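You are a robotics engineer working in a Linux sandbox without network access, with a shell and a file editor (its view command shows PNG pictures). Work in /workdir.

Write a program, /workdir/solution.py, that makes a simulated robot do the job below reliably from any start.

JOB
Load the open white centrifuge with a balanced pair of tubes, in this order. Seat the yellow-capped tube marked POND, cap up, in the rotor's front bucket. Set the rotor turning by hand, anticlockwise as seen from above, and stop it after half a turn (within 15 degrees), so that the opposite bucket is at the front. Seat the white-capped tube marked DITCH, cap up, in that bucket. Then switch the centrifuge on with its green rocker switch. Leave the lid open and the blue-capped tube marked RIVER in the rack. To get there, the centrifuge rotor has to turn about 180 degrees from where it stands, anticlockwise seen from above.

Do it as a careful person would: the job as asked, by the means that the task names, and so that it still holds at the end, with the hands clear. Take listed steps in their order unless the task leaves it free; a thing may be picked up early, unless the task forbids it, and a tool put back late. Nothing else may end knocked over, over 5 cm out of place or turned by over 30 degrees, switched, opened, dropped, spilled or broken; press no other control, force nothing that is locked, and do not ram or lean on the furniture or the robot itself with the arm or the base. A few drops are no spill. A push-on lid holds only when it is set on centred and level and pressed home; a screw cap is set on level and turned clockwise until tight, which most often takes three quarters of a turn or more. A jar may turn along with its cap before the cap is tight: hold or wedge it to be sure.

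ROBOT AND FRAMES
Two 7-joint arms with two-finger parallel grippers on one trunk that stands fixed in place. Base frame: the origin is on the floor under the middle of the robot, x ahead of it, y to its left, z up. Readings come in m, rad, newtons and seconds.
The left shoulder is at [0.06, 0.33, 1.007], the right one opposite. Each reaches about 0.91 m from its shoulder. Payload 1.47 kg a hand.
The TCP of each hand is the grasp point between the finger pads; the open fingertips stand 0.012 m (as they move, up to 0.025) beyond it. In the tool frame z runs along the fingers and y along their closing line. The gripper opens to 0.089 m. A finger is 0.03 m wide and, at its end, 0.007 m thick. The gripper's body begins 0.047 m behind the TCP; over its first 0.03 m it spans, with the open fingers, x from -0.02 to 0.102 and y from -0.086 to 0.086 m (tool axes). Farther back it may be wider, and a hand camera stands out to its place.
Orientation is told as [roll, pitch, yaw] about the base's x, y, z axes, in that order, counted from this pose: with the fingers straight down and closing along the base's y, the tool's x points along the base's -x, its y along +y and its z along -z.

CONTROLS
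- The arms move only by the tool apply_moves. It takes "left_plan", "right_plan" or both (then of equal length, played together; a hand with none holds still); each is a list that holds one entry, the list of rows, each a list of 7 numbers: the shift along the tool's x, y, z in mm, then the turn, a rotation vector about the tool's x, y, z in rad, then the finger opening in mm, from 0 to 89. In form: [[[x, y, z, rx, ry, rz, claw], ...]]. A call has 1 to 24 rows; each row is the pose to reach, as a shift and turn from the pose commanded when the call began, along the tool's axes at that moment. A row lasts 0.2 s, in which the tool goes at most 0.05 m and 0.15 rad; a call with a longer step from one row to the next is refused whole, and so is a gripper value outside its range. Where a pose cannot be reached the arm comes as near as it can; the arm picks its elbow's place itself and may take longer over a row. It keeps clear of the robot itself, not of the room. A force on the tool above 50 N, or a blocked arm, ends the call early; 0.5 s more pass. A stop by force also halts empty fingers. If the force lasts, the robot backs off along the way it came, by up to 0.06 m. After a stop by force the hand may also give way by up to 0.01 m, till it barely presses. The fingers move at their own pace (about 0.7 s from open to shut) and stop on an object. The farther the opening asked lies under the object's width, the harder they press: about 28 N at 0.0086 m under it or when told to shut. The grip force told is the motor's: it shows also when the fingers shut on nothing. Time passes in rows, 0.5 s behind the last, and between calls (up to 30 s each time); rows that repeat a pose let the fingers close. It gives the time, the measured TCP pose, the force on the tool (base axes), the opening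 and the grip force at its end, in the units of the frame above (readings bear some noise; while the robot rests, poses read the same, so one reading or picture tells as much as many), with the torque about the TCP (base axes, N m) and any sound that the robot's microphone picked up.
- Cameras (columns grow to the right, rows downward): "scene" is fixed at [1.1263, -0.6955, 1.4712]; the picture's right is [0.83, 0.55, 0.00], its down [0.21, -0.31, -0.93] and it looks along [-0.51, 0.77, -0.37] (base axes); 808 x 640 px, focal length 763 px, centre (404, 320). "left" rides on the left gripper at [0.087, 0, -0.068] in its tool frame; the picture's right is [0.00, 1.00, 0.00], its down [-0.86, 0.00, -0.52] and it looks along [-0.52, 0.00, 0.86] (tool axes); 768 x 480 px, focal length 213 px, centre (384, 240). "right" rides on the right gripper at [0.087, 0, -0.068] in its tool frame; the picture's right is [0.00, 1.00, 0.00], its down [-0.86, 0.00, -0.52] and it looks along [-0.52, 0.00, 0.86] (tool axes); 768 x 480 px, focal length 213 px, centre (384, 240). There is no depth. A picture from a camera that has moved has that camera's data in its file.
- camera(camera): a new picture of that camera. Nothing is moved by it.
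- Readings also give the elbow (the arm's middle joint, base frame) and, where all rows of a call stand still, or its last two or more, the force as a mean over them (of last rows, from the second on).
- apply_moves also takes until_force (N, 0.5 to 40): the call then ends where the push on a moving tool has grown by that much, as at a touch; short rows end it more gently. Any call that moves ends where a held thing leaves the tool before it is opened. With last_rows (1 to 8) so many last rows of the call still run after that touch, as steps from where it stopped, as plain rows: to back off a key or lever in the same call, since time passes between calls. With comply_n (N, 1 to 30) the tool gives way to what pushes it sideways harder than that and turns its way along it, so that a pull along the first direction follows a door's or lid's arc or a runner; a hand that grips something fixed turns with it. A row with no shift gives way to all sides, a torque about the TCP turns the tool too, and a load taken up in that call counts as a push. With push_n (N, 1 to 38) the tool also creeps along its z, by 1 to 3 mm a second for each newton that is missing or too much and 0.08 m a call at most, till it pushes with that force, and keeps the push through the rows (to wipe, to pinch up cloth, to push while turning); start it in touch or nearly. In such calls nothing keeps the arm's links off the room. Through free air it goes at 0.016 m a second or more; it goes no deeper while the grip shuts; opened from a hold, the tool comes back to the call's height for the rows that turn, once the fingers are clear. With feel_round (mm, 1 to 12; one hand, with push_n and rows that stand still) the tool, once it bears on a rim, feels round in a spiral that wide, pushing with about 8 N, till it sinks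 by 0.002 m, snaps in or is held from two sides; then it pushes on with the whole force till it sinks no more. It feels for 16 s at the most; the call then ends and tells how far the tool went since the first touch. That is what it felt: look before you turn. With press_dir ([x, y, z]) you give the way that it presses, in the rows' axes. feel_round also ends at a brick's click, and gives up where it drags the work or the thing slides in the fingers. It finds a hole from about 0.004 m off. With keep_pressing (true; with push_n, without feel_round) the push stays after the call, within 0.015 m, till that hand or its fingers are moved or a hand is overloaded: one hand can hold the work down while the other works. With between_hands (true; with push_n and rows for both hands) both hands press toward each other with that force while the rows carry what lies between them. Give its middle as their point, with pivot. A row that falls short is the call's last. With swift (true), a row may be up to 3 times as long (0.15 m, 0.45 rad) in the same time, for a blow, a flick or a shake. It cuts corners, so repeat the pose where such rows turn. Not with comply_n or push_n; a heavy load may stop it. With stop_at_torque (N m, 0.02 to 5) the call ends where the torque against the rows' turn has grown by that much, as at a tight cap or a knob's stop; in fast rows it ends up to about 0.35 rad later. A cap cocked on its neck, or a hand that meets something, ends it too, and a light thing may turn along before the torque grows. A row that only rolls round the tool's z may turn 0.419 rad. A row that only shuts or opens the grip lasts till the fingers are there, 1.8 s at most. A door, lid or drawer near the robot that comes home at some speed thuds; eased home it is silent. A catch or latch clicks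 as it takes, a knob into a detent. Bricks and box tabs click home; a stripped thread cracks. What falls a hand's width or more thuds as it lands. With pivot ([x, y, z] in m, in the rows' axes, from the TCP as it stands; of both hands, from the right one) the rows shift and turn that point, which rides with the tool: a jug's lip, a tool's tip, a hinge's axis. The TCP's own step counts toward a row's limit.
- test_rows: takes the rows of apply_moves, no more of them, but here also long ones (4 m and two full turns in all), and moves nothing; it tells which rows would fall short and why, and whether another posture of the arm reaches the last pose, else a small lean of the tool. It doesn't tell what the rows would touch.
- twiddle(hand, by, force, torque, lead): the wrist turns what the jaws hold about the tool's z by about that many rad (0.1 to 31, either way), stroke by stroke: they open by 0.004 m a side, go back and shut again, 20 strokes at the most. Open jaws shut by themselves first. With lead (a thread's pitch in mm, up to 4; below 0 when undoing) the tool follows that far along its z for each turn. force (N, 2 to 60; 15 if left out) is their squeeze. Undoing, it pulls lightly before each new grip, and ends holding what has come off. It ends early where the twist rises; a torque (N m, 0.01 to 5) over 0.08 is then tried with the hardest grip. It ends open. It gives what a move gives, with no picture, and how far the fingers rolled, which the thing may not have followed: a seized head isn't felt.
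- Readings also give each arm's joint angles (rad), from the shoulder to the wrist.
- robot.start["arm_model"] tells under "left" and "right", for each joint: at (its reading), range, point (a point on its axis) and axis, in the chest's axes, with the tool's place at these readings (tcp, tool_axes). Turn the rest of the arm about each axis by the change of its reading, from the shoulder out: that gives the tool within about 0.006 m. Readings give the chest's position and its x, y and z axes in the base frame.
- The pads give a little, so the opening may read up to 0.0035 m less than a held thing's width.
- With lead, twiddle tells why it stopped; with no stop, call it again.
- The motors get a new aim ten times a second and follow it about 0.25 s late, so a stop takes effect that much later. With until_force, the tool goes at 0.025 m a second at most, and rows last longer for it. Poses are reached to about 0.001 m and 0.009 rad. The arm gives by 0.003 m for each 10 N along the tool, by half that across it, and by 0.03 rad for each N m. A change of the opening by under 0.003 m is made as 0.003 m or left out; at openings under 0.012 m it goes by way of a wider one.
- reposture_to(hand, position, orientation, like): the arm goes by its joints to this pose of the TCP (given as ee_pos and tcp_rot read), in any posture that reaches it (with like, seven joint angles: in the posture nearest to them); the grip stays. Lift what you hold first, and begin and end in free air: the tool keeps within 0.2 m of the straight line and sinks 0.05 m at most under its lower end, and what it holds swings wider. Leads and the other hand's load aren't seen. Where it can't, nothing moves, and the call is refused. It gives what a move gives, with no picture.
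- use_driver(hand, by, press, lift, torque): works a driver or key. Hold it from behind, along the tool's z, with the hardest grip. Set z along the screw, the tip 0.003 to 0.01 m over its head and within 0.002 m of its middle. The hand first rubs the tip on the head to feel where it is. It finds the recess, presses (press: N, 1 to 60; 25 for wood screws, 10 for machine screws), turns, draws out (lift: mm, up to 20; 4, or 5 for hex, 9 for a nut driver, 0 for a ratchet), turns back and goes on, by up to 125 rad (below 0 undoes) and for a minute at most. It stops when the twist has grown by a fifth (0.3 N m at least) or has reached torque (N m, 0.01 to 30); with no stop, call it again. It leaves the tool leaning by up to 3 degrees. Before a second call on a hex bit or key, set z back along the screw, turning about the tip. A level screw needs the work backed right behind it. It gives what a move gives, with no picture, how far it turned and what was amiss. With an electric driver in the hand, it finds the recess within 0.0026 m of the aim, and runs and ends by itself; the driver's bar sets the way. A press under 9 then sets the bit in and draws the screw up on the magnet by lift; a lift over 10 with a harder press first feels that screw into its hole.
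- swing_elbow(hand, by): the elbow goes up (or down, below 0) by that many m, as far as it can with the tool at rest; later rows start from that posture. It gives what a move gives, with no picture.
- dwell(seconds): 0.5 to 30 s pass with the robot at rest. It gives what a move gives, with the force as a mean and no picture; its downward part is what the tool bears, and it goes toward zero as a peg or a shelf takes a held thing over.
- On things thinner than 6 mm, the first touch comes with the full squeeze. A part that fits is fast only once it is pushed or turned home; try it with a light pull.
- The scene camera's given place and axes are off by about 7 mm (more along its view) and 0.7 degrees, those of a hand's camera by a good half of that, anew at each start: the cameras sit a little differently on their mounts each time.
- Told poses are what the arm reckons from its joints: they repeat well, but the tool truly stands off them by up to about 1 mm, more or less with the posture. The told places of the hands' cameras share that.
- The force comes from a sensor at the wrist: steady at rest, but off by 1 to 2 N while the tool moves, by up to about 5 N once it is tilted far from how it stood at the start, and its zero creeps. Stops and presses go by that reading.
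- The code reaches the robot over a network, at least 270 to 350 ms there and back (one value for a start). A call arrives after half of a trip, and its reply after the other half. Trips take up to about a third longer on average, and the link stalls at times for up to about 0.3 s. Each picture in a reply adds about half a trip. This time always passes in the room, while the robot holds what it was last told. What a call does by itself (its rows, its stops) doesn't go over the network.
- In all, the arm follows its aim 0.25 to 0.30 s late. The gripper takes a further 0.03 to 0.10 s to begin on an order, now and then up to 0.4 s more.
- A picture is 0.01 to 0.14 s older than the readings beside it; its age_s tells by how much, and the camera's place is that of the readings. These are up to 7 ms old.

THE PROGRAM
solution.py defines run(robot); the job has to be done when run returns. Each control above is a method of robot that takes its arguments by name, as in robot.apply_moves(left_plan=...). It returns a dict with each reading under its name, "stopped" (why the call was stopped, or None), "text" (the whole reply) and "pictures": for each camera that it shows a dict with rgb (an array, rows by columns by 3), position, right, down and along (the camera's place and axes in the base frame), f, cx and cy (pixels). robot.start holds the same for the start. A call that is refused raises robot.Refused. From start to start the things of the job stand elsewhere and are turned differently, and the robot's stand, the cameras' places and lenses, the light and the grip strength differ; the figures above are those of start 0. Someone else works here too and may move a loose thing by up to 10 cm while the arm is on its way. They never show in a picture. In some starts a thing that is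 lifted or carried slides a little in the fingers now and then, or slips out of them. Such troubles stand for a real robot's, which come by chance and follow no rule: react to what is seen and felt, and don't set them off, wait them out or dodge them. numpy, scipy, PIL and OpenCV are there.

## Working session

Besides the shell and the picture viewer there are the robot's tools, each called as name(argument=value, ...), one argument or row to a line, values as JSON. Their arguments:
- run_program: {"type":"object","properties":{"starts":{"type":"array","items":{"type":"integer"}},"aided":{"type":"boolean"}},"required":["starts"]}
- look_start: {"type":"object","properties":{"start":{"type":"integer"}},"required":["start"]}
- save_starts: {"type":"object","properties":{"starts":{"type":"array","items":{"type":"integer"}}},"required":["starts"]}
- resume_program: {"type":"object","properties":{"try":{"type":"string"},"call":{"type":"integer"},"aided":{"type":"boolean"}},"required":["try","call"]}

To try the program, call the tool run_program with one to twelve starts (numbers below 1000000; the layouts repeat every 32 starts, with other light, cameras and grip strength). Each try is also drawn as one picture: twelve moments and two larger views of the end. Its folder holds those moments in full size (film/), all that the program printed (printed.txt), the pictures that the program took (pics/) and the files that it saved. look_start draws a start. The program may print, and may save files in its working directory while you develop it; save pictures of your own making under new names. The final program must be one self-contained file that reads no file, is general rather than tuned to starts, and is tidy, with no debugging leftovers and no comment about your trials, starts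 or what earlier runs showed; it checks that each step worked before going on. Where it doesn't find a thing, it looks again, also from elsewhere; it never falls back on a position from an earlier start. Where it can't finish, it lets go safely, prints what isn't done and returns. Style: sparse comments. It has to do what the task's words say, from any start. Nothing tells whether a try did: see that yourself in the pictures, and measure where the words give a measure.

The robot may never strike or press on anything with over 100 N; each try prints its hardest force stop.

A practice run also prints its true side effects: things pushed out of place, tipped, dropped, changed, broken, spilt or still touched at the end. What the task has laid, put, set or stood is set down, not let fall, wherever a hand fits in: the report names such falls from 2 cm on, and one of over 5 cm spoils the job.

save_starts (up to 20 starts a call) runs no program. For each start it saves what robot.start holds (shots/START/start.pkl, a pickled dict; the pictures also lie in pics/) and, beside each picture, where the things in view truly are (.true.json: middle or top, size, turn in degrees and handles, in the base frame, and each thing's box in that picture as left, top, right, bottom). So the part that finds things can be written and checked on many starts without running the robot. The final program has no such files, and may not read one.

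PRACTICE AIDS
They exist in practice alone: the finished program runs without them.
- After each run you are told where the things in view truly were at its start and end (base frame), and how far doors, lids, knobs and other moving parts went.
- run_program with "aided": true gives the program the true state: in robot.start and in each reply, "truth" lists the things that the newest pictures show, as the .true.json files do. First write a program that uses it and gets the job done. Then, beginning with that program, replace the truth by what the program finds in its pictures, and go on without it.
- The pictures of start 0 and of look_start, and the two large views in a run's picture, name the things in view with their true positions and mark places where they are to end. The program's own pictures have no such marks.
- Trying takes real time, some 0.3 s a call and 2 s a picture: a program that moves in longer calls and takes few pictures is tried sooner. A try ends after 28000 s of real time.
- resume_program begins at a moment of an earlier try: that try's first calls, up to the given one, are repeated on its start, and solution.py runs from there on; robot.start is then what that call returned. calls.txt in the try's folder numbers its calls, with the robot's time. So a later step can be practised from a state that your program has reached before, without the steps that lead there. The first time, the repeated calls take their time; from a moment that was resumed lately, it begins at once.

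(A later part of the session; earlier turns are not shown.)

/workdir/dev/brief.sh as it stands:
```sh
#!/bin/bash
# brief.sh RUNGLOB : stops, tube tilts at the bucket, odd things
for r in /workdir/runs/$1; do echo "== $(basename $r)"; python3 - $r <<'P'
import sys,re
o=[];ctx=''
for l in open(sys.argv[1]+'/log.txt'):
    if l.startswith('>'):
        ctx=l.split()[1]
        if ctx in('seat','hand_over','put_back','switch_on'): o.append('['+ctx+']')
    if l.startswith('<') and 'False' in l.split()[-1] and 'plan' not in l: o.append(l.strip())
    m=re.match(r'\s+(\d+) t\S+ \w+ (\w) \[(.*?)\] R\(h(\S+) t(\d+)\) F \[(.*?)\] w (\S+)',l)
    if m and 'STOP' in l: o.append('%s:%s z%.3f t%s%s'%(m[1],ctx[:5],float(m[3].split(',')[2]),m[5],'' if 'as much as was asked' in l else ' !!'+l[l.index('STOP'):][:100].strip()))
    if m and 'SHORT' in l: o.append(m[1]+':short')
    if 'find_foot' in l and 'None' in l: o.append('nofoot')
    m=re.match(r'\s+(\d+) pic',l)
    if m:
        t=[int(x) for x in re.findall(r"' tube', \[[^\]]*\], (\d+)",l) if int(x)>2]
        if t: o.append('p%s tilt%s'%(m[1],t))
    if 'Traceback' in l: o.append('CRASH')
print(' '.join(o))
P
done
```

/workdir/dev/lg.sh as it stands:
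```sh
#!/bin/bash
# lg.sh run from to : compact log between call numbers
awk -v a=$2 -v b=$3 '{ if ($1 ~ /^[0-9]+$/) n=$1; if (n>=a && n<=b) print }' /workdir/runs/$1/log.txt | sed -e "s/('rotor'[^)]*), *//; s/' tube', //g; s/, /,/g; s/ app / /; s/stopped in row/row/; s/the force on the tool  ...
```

run_program(
  starts=[0,5,15,3,8],
  aided=true,
)

```text
start 0: the program ran to its end; ended at 310 s after 138 calls; force stops 0; side effects: none; picture: runs/025_start0/film.png
truly, at the start (base frame, m): centrifuge tube middle [0.64, -0.138, 0.973], turned -90.0 degrees; centrifuge rotor middle [0.89, 0.22, 1.041], turned to 0.0 degrees (shut 0.0, open 180.0); centrifuge tube middle [0.64, -0.222, 0.973], turned -90.0 degrees; centrifuge power switch middle [0.626, 0.055, 0.975], turned to -7.0 degrees (shut -7.0, open 7.0); centrifuge tube middle [0.64, -0.096, 0.973], turned -90.0 degrees; tube rack middle [0.64, -0.159, 0.935], turned -90.0 degrees
truly, at the end (base frame, m): centrifuge tube middle [1.0, 0.217, 1.079], turned 98.0 degrees; centrifuge front bucket top [1.0, 0.217, 1.02], turned 89.0 degrees; centrifuge rotor middle [0.89, 0.22, 1.041], turned to 178.7 degrees (shut 0.0, open 180.0); centrifuge tube middle [0.781, 0.222, 1.079], turned -78.0 degrees; centrifuge power switch middle [0.626, 0.055, 0.975], turned to 7.0 degrees (shut -7.0, open 7.0)
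truly, parts that move: centrifuge rotor turns from 0 (shut) to 180 (open) degrees: 0 at the start, -0.6 to 178.8 on the way, 178.7 at the end; centrifuge power switch turns from -7 (shut) to 7 (open) degrees: -7 at the start, -7 to 7 on the way, 7 at the end; centrifuge speed dial turns from 0 (shut) to 180 (open) degrees: 0 at the start, 0 to 0 on the way, 0 at the end; centrifuge time dial turns from 0 (shut) to 180 (open) degrees: 0 at the start, 0 to 0 on the way, 0 at the end; centrifuge start button slides from 0 (shut) to 4 (open) mm: -0 at the start, -0 to -0 on the way, -0 at the end; centrifuge stop button slides from 0 (shut) to 4 (open) mm: -0 at the start, -0 to -0 on the way, -0 at the end; centrifuge lid turns from 0 (shut) to 85 (open) degrees: 85 at the start, 85 to 85 on the way, 85 at the end; photometer wavelength dial turns from 0 (shut) to 240 (open) degrees: 0 at the start, 0 to 0 on the way, 0 at the end
Done.

start 5: the program ran to its end; ended at 109 s after 48 calls; force stops 0; side effects: none; picture: runs/025_start5/film.png
truly, at the start (base frame, m): centrifuge tube middle [0.323, -0.406, 0.973], turned -135.0 degrees; centrifuge front bucket top [0.707, -0.325, 1.02], turned -135.0 degrees; centrifuge rotor middle [0.785, -0.403, 1.041], turned to 0.0 degrees (shut 0.0, open 180.0); centrifuge tube middle [0.264, -0.466, 0.973], turned -135.0 degrees; centrifuge back bucket top [0.863, -0.48, 1.02], turned -135.0 degrees; centrifuge power switch middle [0.482, -0.333, 0.975], turned to -7.0 degrees (shut -7.0, open 7.0); centrifuge stop button middle [0.529, -0.274, 0.968], slid to -0.0 (shut 0.0, open 0.004); centrifuge start button middle [0.572, -0.232, 0.968], slid to -0.0 (shut 0.0, open 0.004); centrifuge tube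 middle [0.353, -0.377, 0.973], turned -135.0 degrees; centrifuge time dial middle [0.638, -0.157, 0.972], turned to 0.0 degrees (shut 0.0, open 180.0); tube rack middle [0.308, -0.421, 0.935], turned -135.0 degrees
truly, at the end (base frame, m): centrifuge tube middle [0.369, -0.484, 0.969], turned 118.0 degrees; centrifuge front bucket top [0.707, -0.325, 1.02], turned -135.0 degrees; centrifuge rotor middle [0.785, -0.403, 1.041], turned to 0.0 degrees (shut 0.0, open 180.0); centrifuge tube middle [0.264, -0.466, 0.973], turned -135.0 degrees; centrifuge back bucket top [0.863, -0.48, 1.02], turned -135.0 degrees; centrifuge power switch middle [0.482, -0.333, 0.975], turned to -7.0 degrees (shut -7.0, open 7.0); photometer lid middle [0.319, -0.815, 1.049], turned to -0.0 degrees (shut 0.0, open 100.0); photometer wavelength dial middle [0.239, -0.67, 0.975], turned to 0.0 degrees (shut 0.0, open 240.0); centrifuge tube middle [0.353, -0.377, 0.973], turned -135.0 degrees
truly, parts that move: centrifuge rotor turns from 0 (shut) to 180 (open) degrees: 0 at the start, 0 to 0 on the way, 0 at the end; centrifuge power switch turns from -7 (shut) to 7 (open) degrees: -7 at the start, -7 to -7 on the way, -7 at the end; centrifuge stop button slides from 0 (shut) to 4 (open) mm: -0 at the start, -0 to -0 on the way, -0 at the end; centrifuge start button slides from 0 (shut) to 4 (open) mm: -0 at the start, -0 to -0 on the way, -0 at the end; centrifuge time dial turns from 0 (shut) to 180 (open) degrees: 0 at the start, 0 to 0 on the way, 0 at the end; centrifuge speed dial turns from 0 (shut) to 180 (open) degrees: 0 at the start, 0 to 0 on the way, 0 at the end; centrifuge lid turns from 0 (shut) to 85 (open) degrees: 85 at the start, 85 to 85 on the way, 85 at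 the end; photometer wavelength dial turns from 0 (shut) to 240 (open) degrees: 0 at the start, 0 to 0 on the way, 0 at the end
Stopped: the right hand cannot reach [ 0.7  -0.32  1.2 ]. Not done: seat the yellow tube; turn the rotor by half a turn; seat the white tube; check the load; switch the centrifuge on.

start 15: the program ran to its end; ended at 296 s after 141 calls; force stops 0; side effects: none; picture: runs/025_start15/film.png
truly, at the start (base frame, m): centrifuge tube middle [0.775, -0.159, 0.973], turned -90.0 degrees; centrifuge rotor middle [0.89, 0.17, 1.041], turned to 0.0 degrees (shut 0.0, open 180.0); centrifuge tube middle [0.775, -0.243, 0.973], turned -90.0 degrees; centrifuge back bucket top [1.0, 0.17, 1.02], turned -90.0 degrees; centrifuge power switch middle [0.626, 0.005, 0.975], turned to -7.0 degrees (shut -7.0, open 7.0); centrifuge time dial middle [0.612, 0.24, 0.972], turned to 0.0 degrees (shut 0.0, open 180.0); centrifuge start button middle [0.618, 0.14, 0.968], slid to -0.0 (shut 0.0, open 0.004); centrifuge stop button middle [0.618, 0.08, 0.968], slid to -0.0 (shut 0.0, open 0.004); centrifuge speed dial middle [0.62, 0.33, 0.978], turned to 0.0 degrees (shut 0.0, open 180.0)
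truly, at the end (base frame, m): centrifuge tube middle [1.0, 0.171, 1.079], turned -126.0 degrees; centrifuge front bucket top [1.0, 0.17, 1.02], turned 90.0 degrees; centrifuge rotor middle [0.89, 0.17, 1.041], turned to 180.0 degrees (shut 0.0, open 180.0); centrifuge tube middle [0.78, 0.169, 1.079], turned 54.0 degrees; centrifuge power switch middle [0.626, 0.005, 0.975], turned to 7.0 degrees (shut -7.0, open 7.0)
truly, parts that move: centrifuge rotor turns from 0 (shut) to 180 (open) degrees: 0 at the start, 0 to 180 on the way, 180 at the end; centrifuge power switch turns from -7 (shut) to 7 (open) degrees: -7 at the start, -7 to 7 on the way, 7 at the end; centrifuge time dial turns from 0 (shut) to 180 (open) degrees: 0 at the start, 0 to 0 on the way, 0 at the end; centrifuge start button slides from 0 (shut) to 4 (open) mm: -0 at the start, -0 to -0 on the way, -0 at the end; centrifuge stop button slides from 0 (shut) to 4 (open) mm: -0 at the start, -0 to -0 on the way, -0 at the end; centrifuge speed dial turns from 0 (shut) to 180 (open) degrees: 0 at the start, 0 to 0 on the way, 0 at the end; centrifuge lid turns from 0 (shut) to 85 (open) degrees: 85 at the start, 85 to 85 on the way, 85 at the end; photometer wavelength dial turns from 0 (shut) to 240 (open) degrees: 0 at the start, 0 to 0 on the way, 0 at the end
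Done.

start 3: the program ran to its end; ended at 43 s after 24 calls; force stops 0; side effects: none; picture: runs/025_start3/film.png
truly, at the start (base frame, m): centrifuge tube middle [0.59, -0.101, 0.973], turned -90.0 degrees; centrifuge rotor middle [0.84, 0.27, 1.041], turned to 0.0 degrees (shut 0.0, open 180.0); centrifuge tube middle [0.59, -0.185, 0.973], turned -90.0 degrees; centrifuge power switch middle [0.576, 0.105, 0.975], turned to -7.0 degrees (shut -7.0, open 7.0); centrifuge start button middle [0.568, 0.24, 0.968], slid to -0.0 (shut 0.0, open 0.004); centrifuge stop button middle [0.568, 0.18, 0.968], slid to -0.0 (shut 0.0, open 0.004); centrifuge time dial middle [0.562, 0.34, 0.972], turned to 0.0 degrees (shut 0.0, open 180.0); centrifuge tube middle [0.59, -0.059, 0.973], turned -90.0 degrees; centrifuge speed dial middle [0.57, 0.43, 0.978], turned to 0.0 degrees (shut 0.0, open 180.0); tube rack middle [0.59, -0.122, 0.935], turned -90.0 degrees
truly, at the end (base frame, m): centrifuge tube middle [0.59, -0.101, 0.973], turned -90.0 degrees; centrifuge rotor middle [0.84, 0.27, 1.041], turned to 0.0 degrees (shut 0.0, open 180.0); centrifuge tube middle [0.59, -0.185, 0.973], turned -90.0 degrees; centrifuge power switch middle [0.576, 0.105, 0.975], turned to -7.0 degrees (shut -7.0, open 7.0)
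truly, parts that move: centrifuge rotor turns from 0 (shut) to 180 (open) degrees: 0 at the start, 0 to 0 on the way, 0 at the end; centrifuge power switch turns from -7 (shut) to 7 (open) degrees: -7 at the start, -7 to -7 on the way, -7 at the end; centrifuge start button slides from 0 (shut) to 4 (open) mm: -0 at the start, -0 to -0 on the way, -0 at the end; centrifuge stop button slides from 0 (shut) to 4 (open) mm: -0 at the start, -0 to -0 on the way, -0 at the end; centrifuge time dial turns from 0 (shut) to 180 (open) degrees: 0 at the start, 0 to 0 on the way, 0 at the end; centrifuge speed dial turns from 0 (shut) to 180 (open) degrees: 0 at the start, 0 to 0 on the way, 0 at the end; photometer wavelength dial turns from 0 (shut) to 240 (open) degrees: 0 at the start, 0 to 0 on the way, 0 at the end
Stopped: the centrifuge was not found. Not done: find centrifuge and rack; seat the yellow tube; turn the rotor by half a turn; seat the white tube; check the load; switch the centrifuge on.

start 8: the program ran to its end; ended at 227 s after 108 calls; force stops 0; side effects: none; picture: runs/025_start8/film.png
truly, at the start (base frame, m): centrifuge tube middle [0.777, -0.109, 0.973], turned -90.0 degrees; centrifuge rotor middle [0.84, 0.22, 1.041], turned to 0.0 degrees (shut 0.0, open 180.0); centrifuge tube middle [0.777, -0.193, 0.973], turned -90.0 degrees; centrifuge power switch middle [0.576, 0.055, 0.975], turned to -7.0 degrees (shut -7.0, open 7.0); centrifuge stop button middle [0.568, 0.13, 0.968], slid to -0.0 (shut 0.0, open 0.004); centrifuge start button middle [0.568, 0.19, 0.968], slid to -0.0 (shut 0.0, open 0.004); centrifuge time dial middle [0.562, 0.29, 0.972], turned to 0.0 degrees (shut 0.0, open 180.0); centrifuge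 speed dial middle [0.57, 0.38, 0.978], turned to 0.0 degrees (shut 0.0, open 180.0)
truly, at the end (base frame, m): centrifuge tube middle [0.95, 0.22, 1.079], turned 95.0 degrees; centrifuge front bucket top [0.95, 0.219, 1.02], turned 90.0 degrees; centrifuge rotor middle [0.84, 0.22, 1.041], turned to 179.6 degrees (shut 0.0, open 180.0); centrifuge tube middle [0.685, -0.128, 0.969], turned 19.0 degrees; centrifuge power switch middle [0.576, 0.055, 0.975], turned to -7.0 degrees (shut -7.0, open 7.0)
truly, parts that move: centrifuge rotor turns from 0 (shut) to 180 (open) degrees: 0 at the start, -0.1 to 179.6 on the way, 179.6 at the end; centrifuge power switch turns from -7 (shut) to 7 (open) degrees: -7 at the start, -7 to -7 on the way, -7 at the end; centrifuge stop button slides from 0 (shut) to 4 (open) mm: -0 at the start, -0 to -0 on the way, -0 at the end; centrifuge start button slides from 0 (shut) to 4 (open) mm: -0 at the start, -0 to -0 on the way, -0 at the end; centrifuge time dial turns from 0 (shut) to 180 (open) degrees: 0 at the start, 0 to 0 on the way, 0 at the end; centrifuge speed dial turns from 0 (shut) to 180 (open) degrees: 0 at the start, 0 to 0 on the way, 0 at the end; photometer wavelength dial turns from 0 (shut) to 240 (open) degrees: 0 at the start, 0 to 0 on the way, 0 at the end; centrifuge lid turns from 0 (shut) to 85 (open) degrees: 85 at the start, 85 to 85 on the way, 85 at the end
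Stopped: the white tube could not be taken from the rack. Not done: seat the white tube; check the load; switch the centrifuge on.
```

```bash
cd /workdir/dev; ./lg.sh 025_start5 21 48 330 | grep -v "find_\|pic" | sed 's/ F \[[^]]*\]//' | awk 'NR<4 || NR>14' | cut -c1-250 | head -14; ./brief.sh '025_*' | paste - - | cut -c1-300; for r in 023_start48 022_start47 023_start40; do grep -A1 "> lower_in" ../runs/$r/log.txt | grep -o "q \[.*\]" ; done
```

```text
 21 t50.3 l [0.3982,-0.3156,1.2155] R(h-116 t64) w 0.0156 q [0.3,1.0,1.5,1.0,-0.2,1.0,-0.9] e [0.29,0.21,1.16] 
 23 t52.3 l [0.3987,-0.3162,1.2162] R(h-116 t63) w 0.0156 q [0.3,1.0,1.4,0.9,-0.2,1.1,-0.9] e [0.28,0.21,1.16] 
 24 t56.2 r [0.3267,-0.3608,1.2634] R(h28 t64) w 0.0319 q [0.2,-1.3,-0.4,2.5,0.2,1.0,-0.6] e [-0.2,-0.4,1.12] 
 35 t75.5 r [0.3897,-0.3249,1.2325] R(h28 t64) w 0.0156 q [0.3,-1.2,-0.3,2.6,0.3,0.7,-0.6] e [-0.18,-0.41,1.16] 
 36 t77.0 l [0.3992,-0.3155,1.1827] R(h-116 t63) w 0.04 q [0.2,1.0,1.4,1.1,-0.2,1.0,-0.9] e [0.3,0.23,1.16] 
 37 t79.1 l [0.4343,-0.2437,1.183] R(h-116 t63) w 0.0404 q [-0.0,1.0,1.6,1.2,-0.2,1.0,-1.0] e [0.31,0.29,1.16] 
> lower_in (right,yellow,fn,0.0650,-0.7839)
 38 t81.9 r [0.5909,-0.3218,1.2335] R(h-19 t64) w 0.0156 q [-0.8,-0.6,0.7,2.2,-0.0,0.3,0.4] e [-0.01,-0.22,1.28] [('SHORT','row 9 (row 9: the arm would meet the other arm; short by 0.026 m and 0.105 rad)')] 
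 39 t83.1 r [0.5907,-0.322,1.2336] R(h-19 t64) w 0.0156 q [-0.8,-0.6,0.7,2.2,-0.0,0.3,0.4] e [-0.01,-0.22,1.28] [('SHORT','row 1 (row 1: the arm would meet the other arm; short by 0.02 m and 0.07 rad)')] 
> withdraw ()
> put_back (right)
 40 t84.9 l [0.4289,-0.2354,1.2011] R(h-116 t63) w 0.04 q [0.0,1.3,2.0,1.2,-0.8,1.2,-0.7] e [0.34,0.28,1.1] 
 41 t90.4 l [0.3498,0.5757,1.366] R(h40 t35) w 0.0888 q [-2.1,0.8,2.7,1.4,-1.1,2.0,0.7] e [-0.02,0.5,1.24] 
 42 t94.5 r [0.3649,-0.4814,1.1033] R(h-27 t63) w 0.0156 q [-0.5,-1.3,0.0,3.1,0.0,0.2,-0.0] e [-0.18,-0.21,1.14] 
== 025_start0	[seat] [put_back] 26:lower z1.019 t65 27:lower z1.014 t65 p28 tilt[7] p30 tilt[8] 33:lower z1.055 t71 38:lower z1.055 t71 42:lower z1.009 t72 nofoot 66:lower z1.111 t64 nofoot [seat] p112 tilt[20] 116:lower z1.124 t82 117:lower z1.123 t82 118:lower z1.124 t82 [switch_on]
== 025_start15	[seat] [hand_over] 52:lower z1.111 t63 nofoot [seat] [hand_over] nofoot 119:lower z1.112 t64 nofoot [switch_on]
== 025_start3	
== 025_start5	[seat] [hand_over] 38:short 39:short [put_back] 45:put_b z1.015 t63
== 025_start8	[seat] 21:lower z1.110 t64 [seat] [hand_over] [put_back] 89:put_b z1.002 t64
q [1.4, 0.3, -1.2, 1.8, -0.1, 0.1, 0.4] e [0.13, 0.24, 1.28]
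q [2.2, -0.5, -1.6, 1.7, -1.6, 0.7, 1.2] e [0.19, 0.42, 1.26]
q [2.8, -0.4, -2.4, 1.5, -1.2, 0.4, 1.0] e [0.2, 0.35, 1.27]
q [2.4, -0.8, -1.6, 1.5, -1.8, 0.9, 1.1] e [0.26, 0.44, 1.2]
q [0.5, 0.1, -0.3, 1.8, -0.7, 0.1, 0.8] e [0.13, 0.31, 1.3]
q [1.2, 0.1, -1.1, 1.9, -0.4, 0.1, 0.5] e [0.13, 0.29, 1.29]
```

```bash
cd /workdir/dev; wc -l src/*; cat src/e_job.py
```

```text
  104 src/a_base.py
  150 src/b_view.py
  219 src/c_find.py
  206 src/d_hand.py
  401 src/e_job.py
 1080 total
def grasp_pose(top, axes, depth):
    """The pose that has a standing tube between the pads, depth under its top."""
    return top - depth * UP - PINCH * axes[:, 2], axes


def clear_of_tubes(pose, tops):
    """Whether the hand, coming down to this pose, keeps off these standing tubes."""
    points = np.reshape(tops, (-1, 1, 3)) - np.linspace(0, 0.07, 15)[:, None] * UP
    x, y, z = ((points - pose[0]) @ pose[1]).T
    body = z < -0.038
    half = np.where(body, 0.06, APPROACH / 2000 + 0.0075 + 0.55 * np.maximum(0.005 - z, 0))
    return not np.any((z < 0.03) & (x > -0.028) & (body | (x < 0.02)) & (np.abs(y) < half + CAP_RADIUS))


class Job:
    def __init__(self, robot):
        self.rig = Rig(robot)
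        self.hands = self.rig.hands
        self.views = []
        self.case = self.rack = self.main = None
        self.front = self.first_front = 0.0
        self.seated = {}
        self.taken = None  # of the tube taken last: colour, hand, rack slot and the hand's heading there

    @property
    def bench(self):
        return self.case.origin[2]

    def mouth(self):
        return self.case.to_base(bucket_places(self.front)[0])

    def rise(self, hand, **options):
        if hand.place[2] < self.bench + TRAVEL_HEIGHT - 0.01:
            hand.move(hand.within_reach(([*hand.place[:2], self.bench + TRAVEL_HEIGHT], hand.axes)), **options)

    def use(self, hand):
        """Get the other hand out of this one's way."""
        for other in self.hands:
            if other is not hand and other.miss(other.home) > 0.03:
                self.rise(other)
                other.move(other.home, opening=89)
        return hand

    def search(self, finder, what):
        """The best find in the views at hand, or else in new ones from round about."""
        views, self.views = self.views, []
        for lookout in ((0, 40), (-25, 45), (40, 45), (0, 15), (75, 35), None):
            found = max(map(finder, views), key=lambda f: f[0], default=(0, None))[1]
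            if found is not None or lookout is None:
                break
            for hand in self.hands:
                if self.case is not None:
                    self.rise(hand)
                hand.move(hand.station(*lookout), opening=89)
            views = [hand.look() for hand in self.hands]
        if found is None:
            raise Unfinished(f"{what} was not found")
        self.views = views
        return found

    def look_at(self, hands, target, facing):
        """A view of target from above, by the first of the hands that gets there with ease."""
        choices = []
        for hand, tilt in itertools.product(hands, np.array([55, 40, 20]) * DEG):
            heading = facing + np.clip(wrap(bearing(target - hand.shoulder) - facing), -30 * DEG, 30 * DEG)
            axes = tool_axes(heading, tilt)
            sight = axes @ MOUNT_AXES @ [0, 0.08, 1]
            camera = target + sight * (self.bench + TRAVEL_HEIGHT + (axes @ MOUNT)[2] - target[2]) / sight[2]
            pose = (camera - axes @ MOUNT, axes)
            choices.append((max(abs(hand.stretch(pose) - 0.47), 0.15), len(choices), hand, pose))
        hand, pose = min(choices)[2:]
        self.rise(self.use(hand))
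        hand.move(hand.within_reach(pose), opening=89)
        return hand.look()

    def look_in(self, slack=0.004, first=0):
        """Look into the centrifuge and update the angle of its foremost bucket."""
        hand = self.use(self.main)
        self.rise(hand)
        for x, y, z in np.roll([(-0.135, 0, 0), (-0.16, 0.02, 0.03), (-0.18, -0.03, 0.07)], -first, axis=0):
            hand.move((self.case.to_base([x, y, TRAVEL_HEIGHT + z + slack]), tool_axes(self.case.heading, 50 * DEG)),
                      opening=89)
            view = hand.look()
            found = find_rotor(view, self.case, slack)
            if found is not None:
                self.case, self.front = found[0] if slack > 0.01 else self.case, found[1]
                return view
        raise Unfinished("the rotor's buckets were not found")

    def survey(self, *expected):
        """Note at what angle each tube is seated; looks from other places while one is missing."""
        for lookout in range(3):
            self.seated = find_seated(self.look_in(first=lookout), self.case, self.front)
            if all(colour in self.seated for colour in expected):
                break

    def prepare(self):
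        """Turn the cameras up, find centrifuge and rack, and measure the rotor."""
        pictures = self.rig.robot.start["pictures"]
        self.rig.call("apply_moves", **{hand.name + "_plan": [hand.roll_rows()] for hand in self.hands})
        self.rig.together({hand: hand.station(0, 40) for hand in self.hands})
        self.views = [hand.look() for hand in self.hands]
        self.views += [View(pictures[hand.name], hand.error) for hand in self.hands if hand.error is not None]
        self.case = self.search(find_case, "the centrifuge")
        self.main = min(self.hands, key=lambda hand: np.linalg.norm(self.mouth() - hand.shoulder))
        self.look_in(slack=0.024)
        self.first_front = self.front
        self.rack = self.search(lambda view: find_rack(view, self.bench), "the rack")

    def tubes_in_rack(self):
        """A fresh look at the rack, which may have been moved."""
        hands = sorted(self.hands, key=lambda hand: hand is not self.main)
        for _ in range(3):
            middle = self.rack.to_base([0, 0, RACK_TOP])
            view = self.look_at(hands, middle, self.across_rack(hands[0]))
            rack = find_rack(view, self.bench)[1]
            if rack is None:
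                self.views = []
                rack = self.search(lambda view: find_rack(view, self.bench), "the rack")
            elif np.linalg.norm(rack.origin - self.rack.origin) < 0.03:
                self.rack = rack
                return find_tubes(view, rack)
            self.rack = rack
        raise Unfinished("the rack was not seen clearly")

    def across_rack(self, hand):
        away = bearing(self.rack.origin - hand.shoulder)
        return away + wrap(self.rack.heading + np.pi / 2 - away, np.pi)

    def clear_of_case(self, pose):
        """Whether hand and wrist keep off the centrifuge."""
        place, axes = pose
        points = self.case.to_local(place - np.linspace(0.03, 0.3, 10)[:, None] * axes[:, 2])
        outside = np.maximum(np.abs(points[:, :2] - [-0.03, 0]) - [CASE_HALF + 0.03, CASE_HALF], 0)
        return np.all((np.linalg.norm(outside, axis=1) > 0.085) | (points[:, 2] > RIM_TOP + 0.08))

    def bucket_heading(self, hand, axes):
        """A flat hand has room at the rim only when it comes square to it."""
        turn, limit = wrap(bearing(self.mouth() - hand.shoulder) - self.case.heading), 25 * DEG
        return self.case.heading + np.clip(turn, -limit, limit) * (tilt_of(axes) < 45 * DEG)

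    def plan_grasp(self, top, others):
        """Which hand takes the tube from the rack, with what axes and hold, and whether it hands it over."""
        ways = ((FLAT, UNDER_CAP, False, 0), (STEEP, UNDER_CAP + 0.010, False, 6), (FLAT, LOW, True, 10),
                (FLAT, ON_CAP, False, 20), (STEEP, ON_CAP, False, 21))
        plans = []
        for hand, (tilt, depth, handover, cost) in itertools.product(self.hands, ways):
            if handover and hand is self.main:
                continue
            axes = tool_axes(self.bucket_heading(hand, tool_axes(0.0, tilt)), tilt)
            at_bucket = [] if handover else [grasp_pose(self.mouth() + z * UP, axes, depth) for z in (0.05, 0.14)]
            for swing in np.arange(-60, 61, 5) * DEG:
                pose = grasp_pose(top, tool_axes(self.across_rack(hand) + swing, tilt), depth)
                stretches = [hand.stretch(p) for p in (pose, (pose[0] + 0.075 * UP, pose[1]), *at_bucket)]
                near, far = min(stretches), max(stretches)
                if 0.2 < near and far < REACH and self.clear_of_case(pose) and clear_of_tubes(pose, others):
                    strain = 40 * max(far - 0.6, 0) + 30 * max(0.3 - near, 0) + 2 * abs(swing)
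                    plans.append((cost + strain + (hand is not self.main), len(plans), hand, pose[1], depth, handover))
        if not plans:
            raise Unfinished("the tube cannot be reached")
        return min(plans)[2:]

    def take(self, hand, colour, top, axes, depth, standoff):
        """Close in on a standing tube, watching its cap, and grip it; tells whether that worked."""
        hand.move((grasp_pose(top, axes, depth)[0] + standoff, axes), opening=APPROACH)
        top = find_cap(hand.look(), colour, top, 0.014)
        if top is None:
            return False
        pose, on_cap = grasp_pose(top, axes, depth), depth <= ON_CAP
        hand.move((pose[0] + standoff, axes), exact=True)
        if hand.feel(pose):
            top = None
        elif not on_cap:
            top = find_cap(hand.look(), colour, top, 0.008)
        # Pads that should lie under the cap but read its width are set lower.
        for lower in (0.0, 0.002, 0.004):
            if top is None:
                break
            if lower or hand.miss(grasp_pose(top, axes, depth)) > 0.0015:
                hand.feel(grasp_pose(top, axes, depth + lower))
            hand.grip(0)
            width = hand.width
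            if abs(width - 2 * (CAP_RADIUS if on_cap else TUBE_RADIUS)) < 0.0018:
                top = top - axes[:, 1] * ((top - hand.place) @ axes[:, 1])
                hand.hold(top, top - TUBE_LENGTH * UP)
                return True
            hand.grip(APPROACH)
            if on_cap or width < 2 * TUBE_RADIUS:
                break
        hand.shift(standoff, step=0.01)
        return False

    def carry(self, hand, foot, heading):
        """Bring the held tube's foot to a point, by a way above the centrifuge's rim."""
        axes, height = hand.upright(heading), max(self.bench + RIM_TOP + 0.03, foot[2])
        hand.move(hand.within_reach(hand.with_foot_at(np.r_[hand.held()[1, :2], height], hand.axes)),
                  hand.within_reach(hand.with_foot_at(np.r_[foot[:2], height], axes)),
                  hand.with_foot_at(foot, axes), step=0.03)

    def hand_over(self, giver, colour):
        """The main hand takes the tube from the other one."""
        taker = self.main
        between = (giver.shoulder + taker.shoulder) / 2
        forward = bearing((2 * giver.place + self.mouth()) / 3 - between)
        spot = between + 0.465 * level(forward)
        spot[2] = self.bench + RIM_TOP + 0.03
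        heading, axes = forward - giver.side * 72 * DEG, tool_axes(forward - taker.side * 72 * DEG, FLAT)
        back = -level(heading_of(axes))
        self.rise(taker)
        self.carry(giver, spot, heading)
        for _ in range(5):
            giver.watch(giver.look(), colour)
            giver.move(giver.with_foot_at(spot, giver.upright(heading)))
            top, foot = giver.held()
            cap_free = giver.hold_depth() > LOW - 0.005
            depth = LOW - 0.05 if cap_free else LOW + 0.047
            taker.move((grasp_pose(top, axes, depth)[0] + 0.07 * back, axes), opening=APPROACH)
            if not cap_free:
                if taker.clasp(top, foot, depth) and not giver.clasp(top, foot, LOW):
                    raise Unfinished(f"the {colour} tube could not be handed over")
            elif self.take(taker, colour, top, axes, depth, 0.035 * back):
                # Each in turn moves down, so that the taker ends with the secure hold under the cap.
                top, foot = taker.held()
                if giver.clasp(top, foot, UNDER_CAP + 0.05):
                    taker.clasp(top, foot, UNDER_CAP)
            free = giver if cap_free and taker.tube is not None else taker
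            free.grip(40)
            free.shift(-0.08 * level(heading_of(free.axes)), step=0.02)
            if free is giver:
                return
        raise Unfinished(f"the {colour} tube could not be handed over")

    def fetch(self, colour):
        """Take a tube from the rack; returns the hand that then has it."""
        for _ in range(5):
            tubes = self.tubes_in_rack()
            if colour not in tubes:
                continue
            top = tubes.pop(colour)
            hand, axes, depth, handover = self.plan_grasp(top, list(tubes.values()))
            self.rise(self.use(hand))
            above = grasp_pose(top, axes, depth)[0]
            hand.move(hand.within_reach(([*above[:2], self.bench + TRAVEL_HEIGHT], axes)), opening=APPROACH)
            if not self.take(hand, colour, top, axes, depth, (depth + 0.035) * UP):
                continue
            self.taken = (colour, hand, hand.held()[1] + RACK_DEPTH * UP, heading_of(axes))
            hand.shift(0.07 * UP, step=0.015)
            if not handover:
                return hand
            self.hand_over(hand, colour)
            return self.main
        raise Unfinished(f"the {colour} tube could not be taken from the rack")

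    def lower_in(self, hand, colour, find_mouth, depth, heading):
        """Set the held tube down in a hole; tells whether it went in."""
        self.carry(hand, find_mouth(None) + 0.018 * UP, heading)
        blocked = 0
        for attempt in range(14):
            view = hand.look()
            mouth, seen = find_mouth(view), hand.watch(view, colour)
            off, axes = np.linalg.norm((hand.held()[1] - mouth)[:2]), hand.upright(heading)
            if not seen:
                aside = 0.01 * ((attempt + 1) % 5) * level(heading + 0.4 * (-1) ** attempt)
                hand.move(hand.with_foot_at(mouth + 0.018 * UP + aside, axes))
                continue
            target = mouth + 0.0035 * (blocked > 1) * level(blocked * 2.4)
            hand.move(hand.with_foot_at(target + 0.012 * UP, axes), exact=True)
            if off > 0.005 + 0.0005 * attempt:
                continue
            if hand.sink(target, depth, axes):
                # A tube that tipped on the way down may have passed outside the hole.
                top = hand.held()[0]
                hand.watch(hand.look(), colour)
                if np.linalg.norm((hand.held()[0] - top)[:2]) < 0.010:
                    return True
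            blocked += 1
            hand.shift((mouth[2] + 0.018 - hand.held()[1, 2]) * UP, step=0.012)
        return False

    def release(self, hand, opening):
        hand.grip(opening)
        self.rise(hand, step=0.015)

    def put_back(self, hand):
        """Return the tube to its slot or, failing that, stand it on the bench beside the rack."""
        colour, taken_by, slot, heading = self.taken
        spot = min(self.rack.to_base([(0, -0.09, 0), (0, 0.09, 0)]),
                   key=lambda p: abs(np.linalg.norm(p - hand.shoulder) - 0.72))
        self.carry(self.use(hand), spot + 0.1 * UP, bearing(spot - hand.shoulder))
        hand.watch(hand.look(), colour)
        if hand is not taken_by or not self.lower_in(hand, colour, lambda view: slot, RACK_DEPTH, heading):
            self.carry(hand, spot + 0.02 * UP, bearing(spot - hand.shoulder))
            hand.feel(hand.with_foot_at(spot - 0.015 * UP, hand.axes))
        self.release(hand, APPROACH)

    def front_mouth(self, view):
        rotor = None if view is None else find_rotor(view, self.case, 0.004)
        if rotor is not None and abs(rotor[1] - self.front) > 1 * DEG:
            self.front = rotor[1]
        return self.mouth()

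    def seat(self, colour):
        for _ in range(3):
            try:
                hand = self.fetch(colour)
                if self.lower_in(hand, colour, self.front_mouth, BUCKET_DEPTH, self.bucket_heading(hand, hand.axes)):
                    self.release(hand, 44)
                else:
                    self.put_back(hand)
            except Dropped:
                print(f"The {colour} tube slipped out of the fingers.")
            self.survey(colour, *self.seated)
            if self.seated.get(colour) == self.front:
                return
        raise Unfinished(f"the {colour} tube is not in the front bucket")

    def stroke(self, start, end):
        """Lead a bucket from one angle to another between the open fingers, and stop it there."""
        hand = self.main
        turn = wrap(bearing(self.case.origin - hand.shoulder) - self.case.heading)
        heading = self.case.heading + np.clip(turn, -8 * DEG, 8 * DEG)
        axes = tool_axes(heading, 38 * DEG)
        angles = np.linspace(start, end, int(abs(end - start) / (5 * DEG)) + 2)
        poses = [(self.case.to_base(bucket_places(a)[0]) + 0.007 * UP - 0.006 * level(heading), axes) for a in angles]
        clear = 0.075 * UP - 0.035 * level(heading)
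        hand.move(hand.within_reach((poses[0][0] + clear + 0.025 * UP, axes)),
                  (poses[0][0] + 0.4 * clear, axes), opening=62)
        if not hand.feel(poses[0], force=6):
            hand.grip(48)
            hand.play(hand.rows(poses[1:] + poses[-1:] * 2), until_force=25)
            hand.grip(66)
        hand.move(hand.within_reach((hand.place + clear, axes)), step=0.02)

    def half_turn(self):
        """Turn the rotor stroke by stroke till the yellow tube is at the back."""
        for _ in range(8):
            if "yellow" not in self.seated:
                raise Unfinished("the yellow tube is not seen in the rotor")
            left = self.first_front + np.pi - self.seated["yellow"]
            if abs(left) < 5 * DEG:
                return
            start = self.front - np.pi / 2 if left > 0 and self.front > 36 * DEG else self.front
            self.stroke(start, np.clip(start + left, -45 * DEG, 45 * DEG))
            self.survey("yellow")
        raise Unfinished("the rotor does not turn as it should")

    def switch_on(self):
        hand = self.use(self.main)
        axes, inward = tool_axes(self.case.heading, 55 * DEG), self.case.axes @ PANEL_INWARD
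        lookout = self.case.to_base(ROCKER + [-0.09, 0, 0.11])
        self.rise(hand)
        hand.move(([*lookout[:2], hand.place[2]], axes), (lookout, axes), opening=0)
        for force in (12, 22, 32, 38, 38, None):
            view = hand.look()
            if display_lit(view, self.case):
                return
            spot = find_rocker(view, self.case)
            if spot is None:
                lookout = lookout + self.case.axes @ [-0.015, 0.01, 0.01]
            elif force is not None:
                touch = spot + 0.015 * axes[:, 0] - 0.025 * axes[:, 2]  # the fingertips' lower edge presses
                hand.move((touch - 0.05 * inward, axes), (touch - 0.015 * inward, axes), step=0.025, exact=True)
                hand.feel((touch - 0.007 * inward, axes))
                hand.press(inward, 0.015 + 0.0004 * force, force)
                hand.shift(-0.04 * inward, step=0.02)
            hand.move((lookout, axes))
        raise Unfinished("the centrifuge did not come on")

    def check(self):
        for colour, wanted in (("yellow", np.pi), ("white", 0.0)):
            angle = self.seated.get(colour)
            if angle is None or abs(wrap(angle - self.first_front - wanted)) > 12 * DEG:
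                raise Unfinished(f"the {colour} tube is not where it belongs")

    def withdraw(self):
        for hand in self.hands:
            if hand.tube is not None:
                self.put_back(hand)
        if self.case is not None:
            self.use(None)


def run(robot):
    job = Job(robot)
    steps = [("find centrifuge and rack", job.prepare),
             ("seat the yellow tube", lambda: job.seat("yellow")),
             ("turn the rotor by half a turn", job.half_turn),
             ("seat the white tube", lambda: job.seat("white")),
             ("check the load", job.check),
             ("switch the centrifuge on", job.switch_on)]
    try:
        while steps:
            steps[0][1]()
            del steps[0]
        print("Done.")
    except (Unfinished, robot.Refused) as reason:
        print(f"Stopped: {reason}. Not done: {'; '.join(name for name, _ in steps)}.")
    try:
        job.withdraw()
    except (Unfinished, robot.Refused) as reason:
        print(f"The hands are not back at rest: {reason}.")
```

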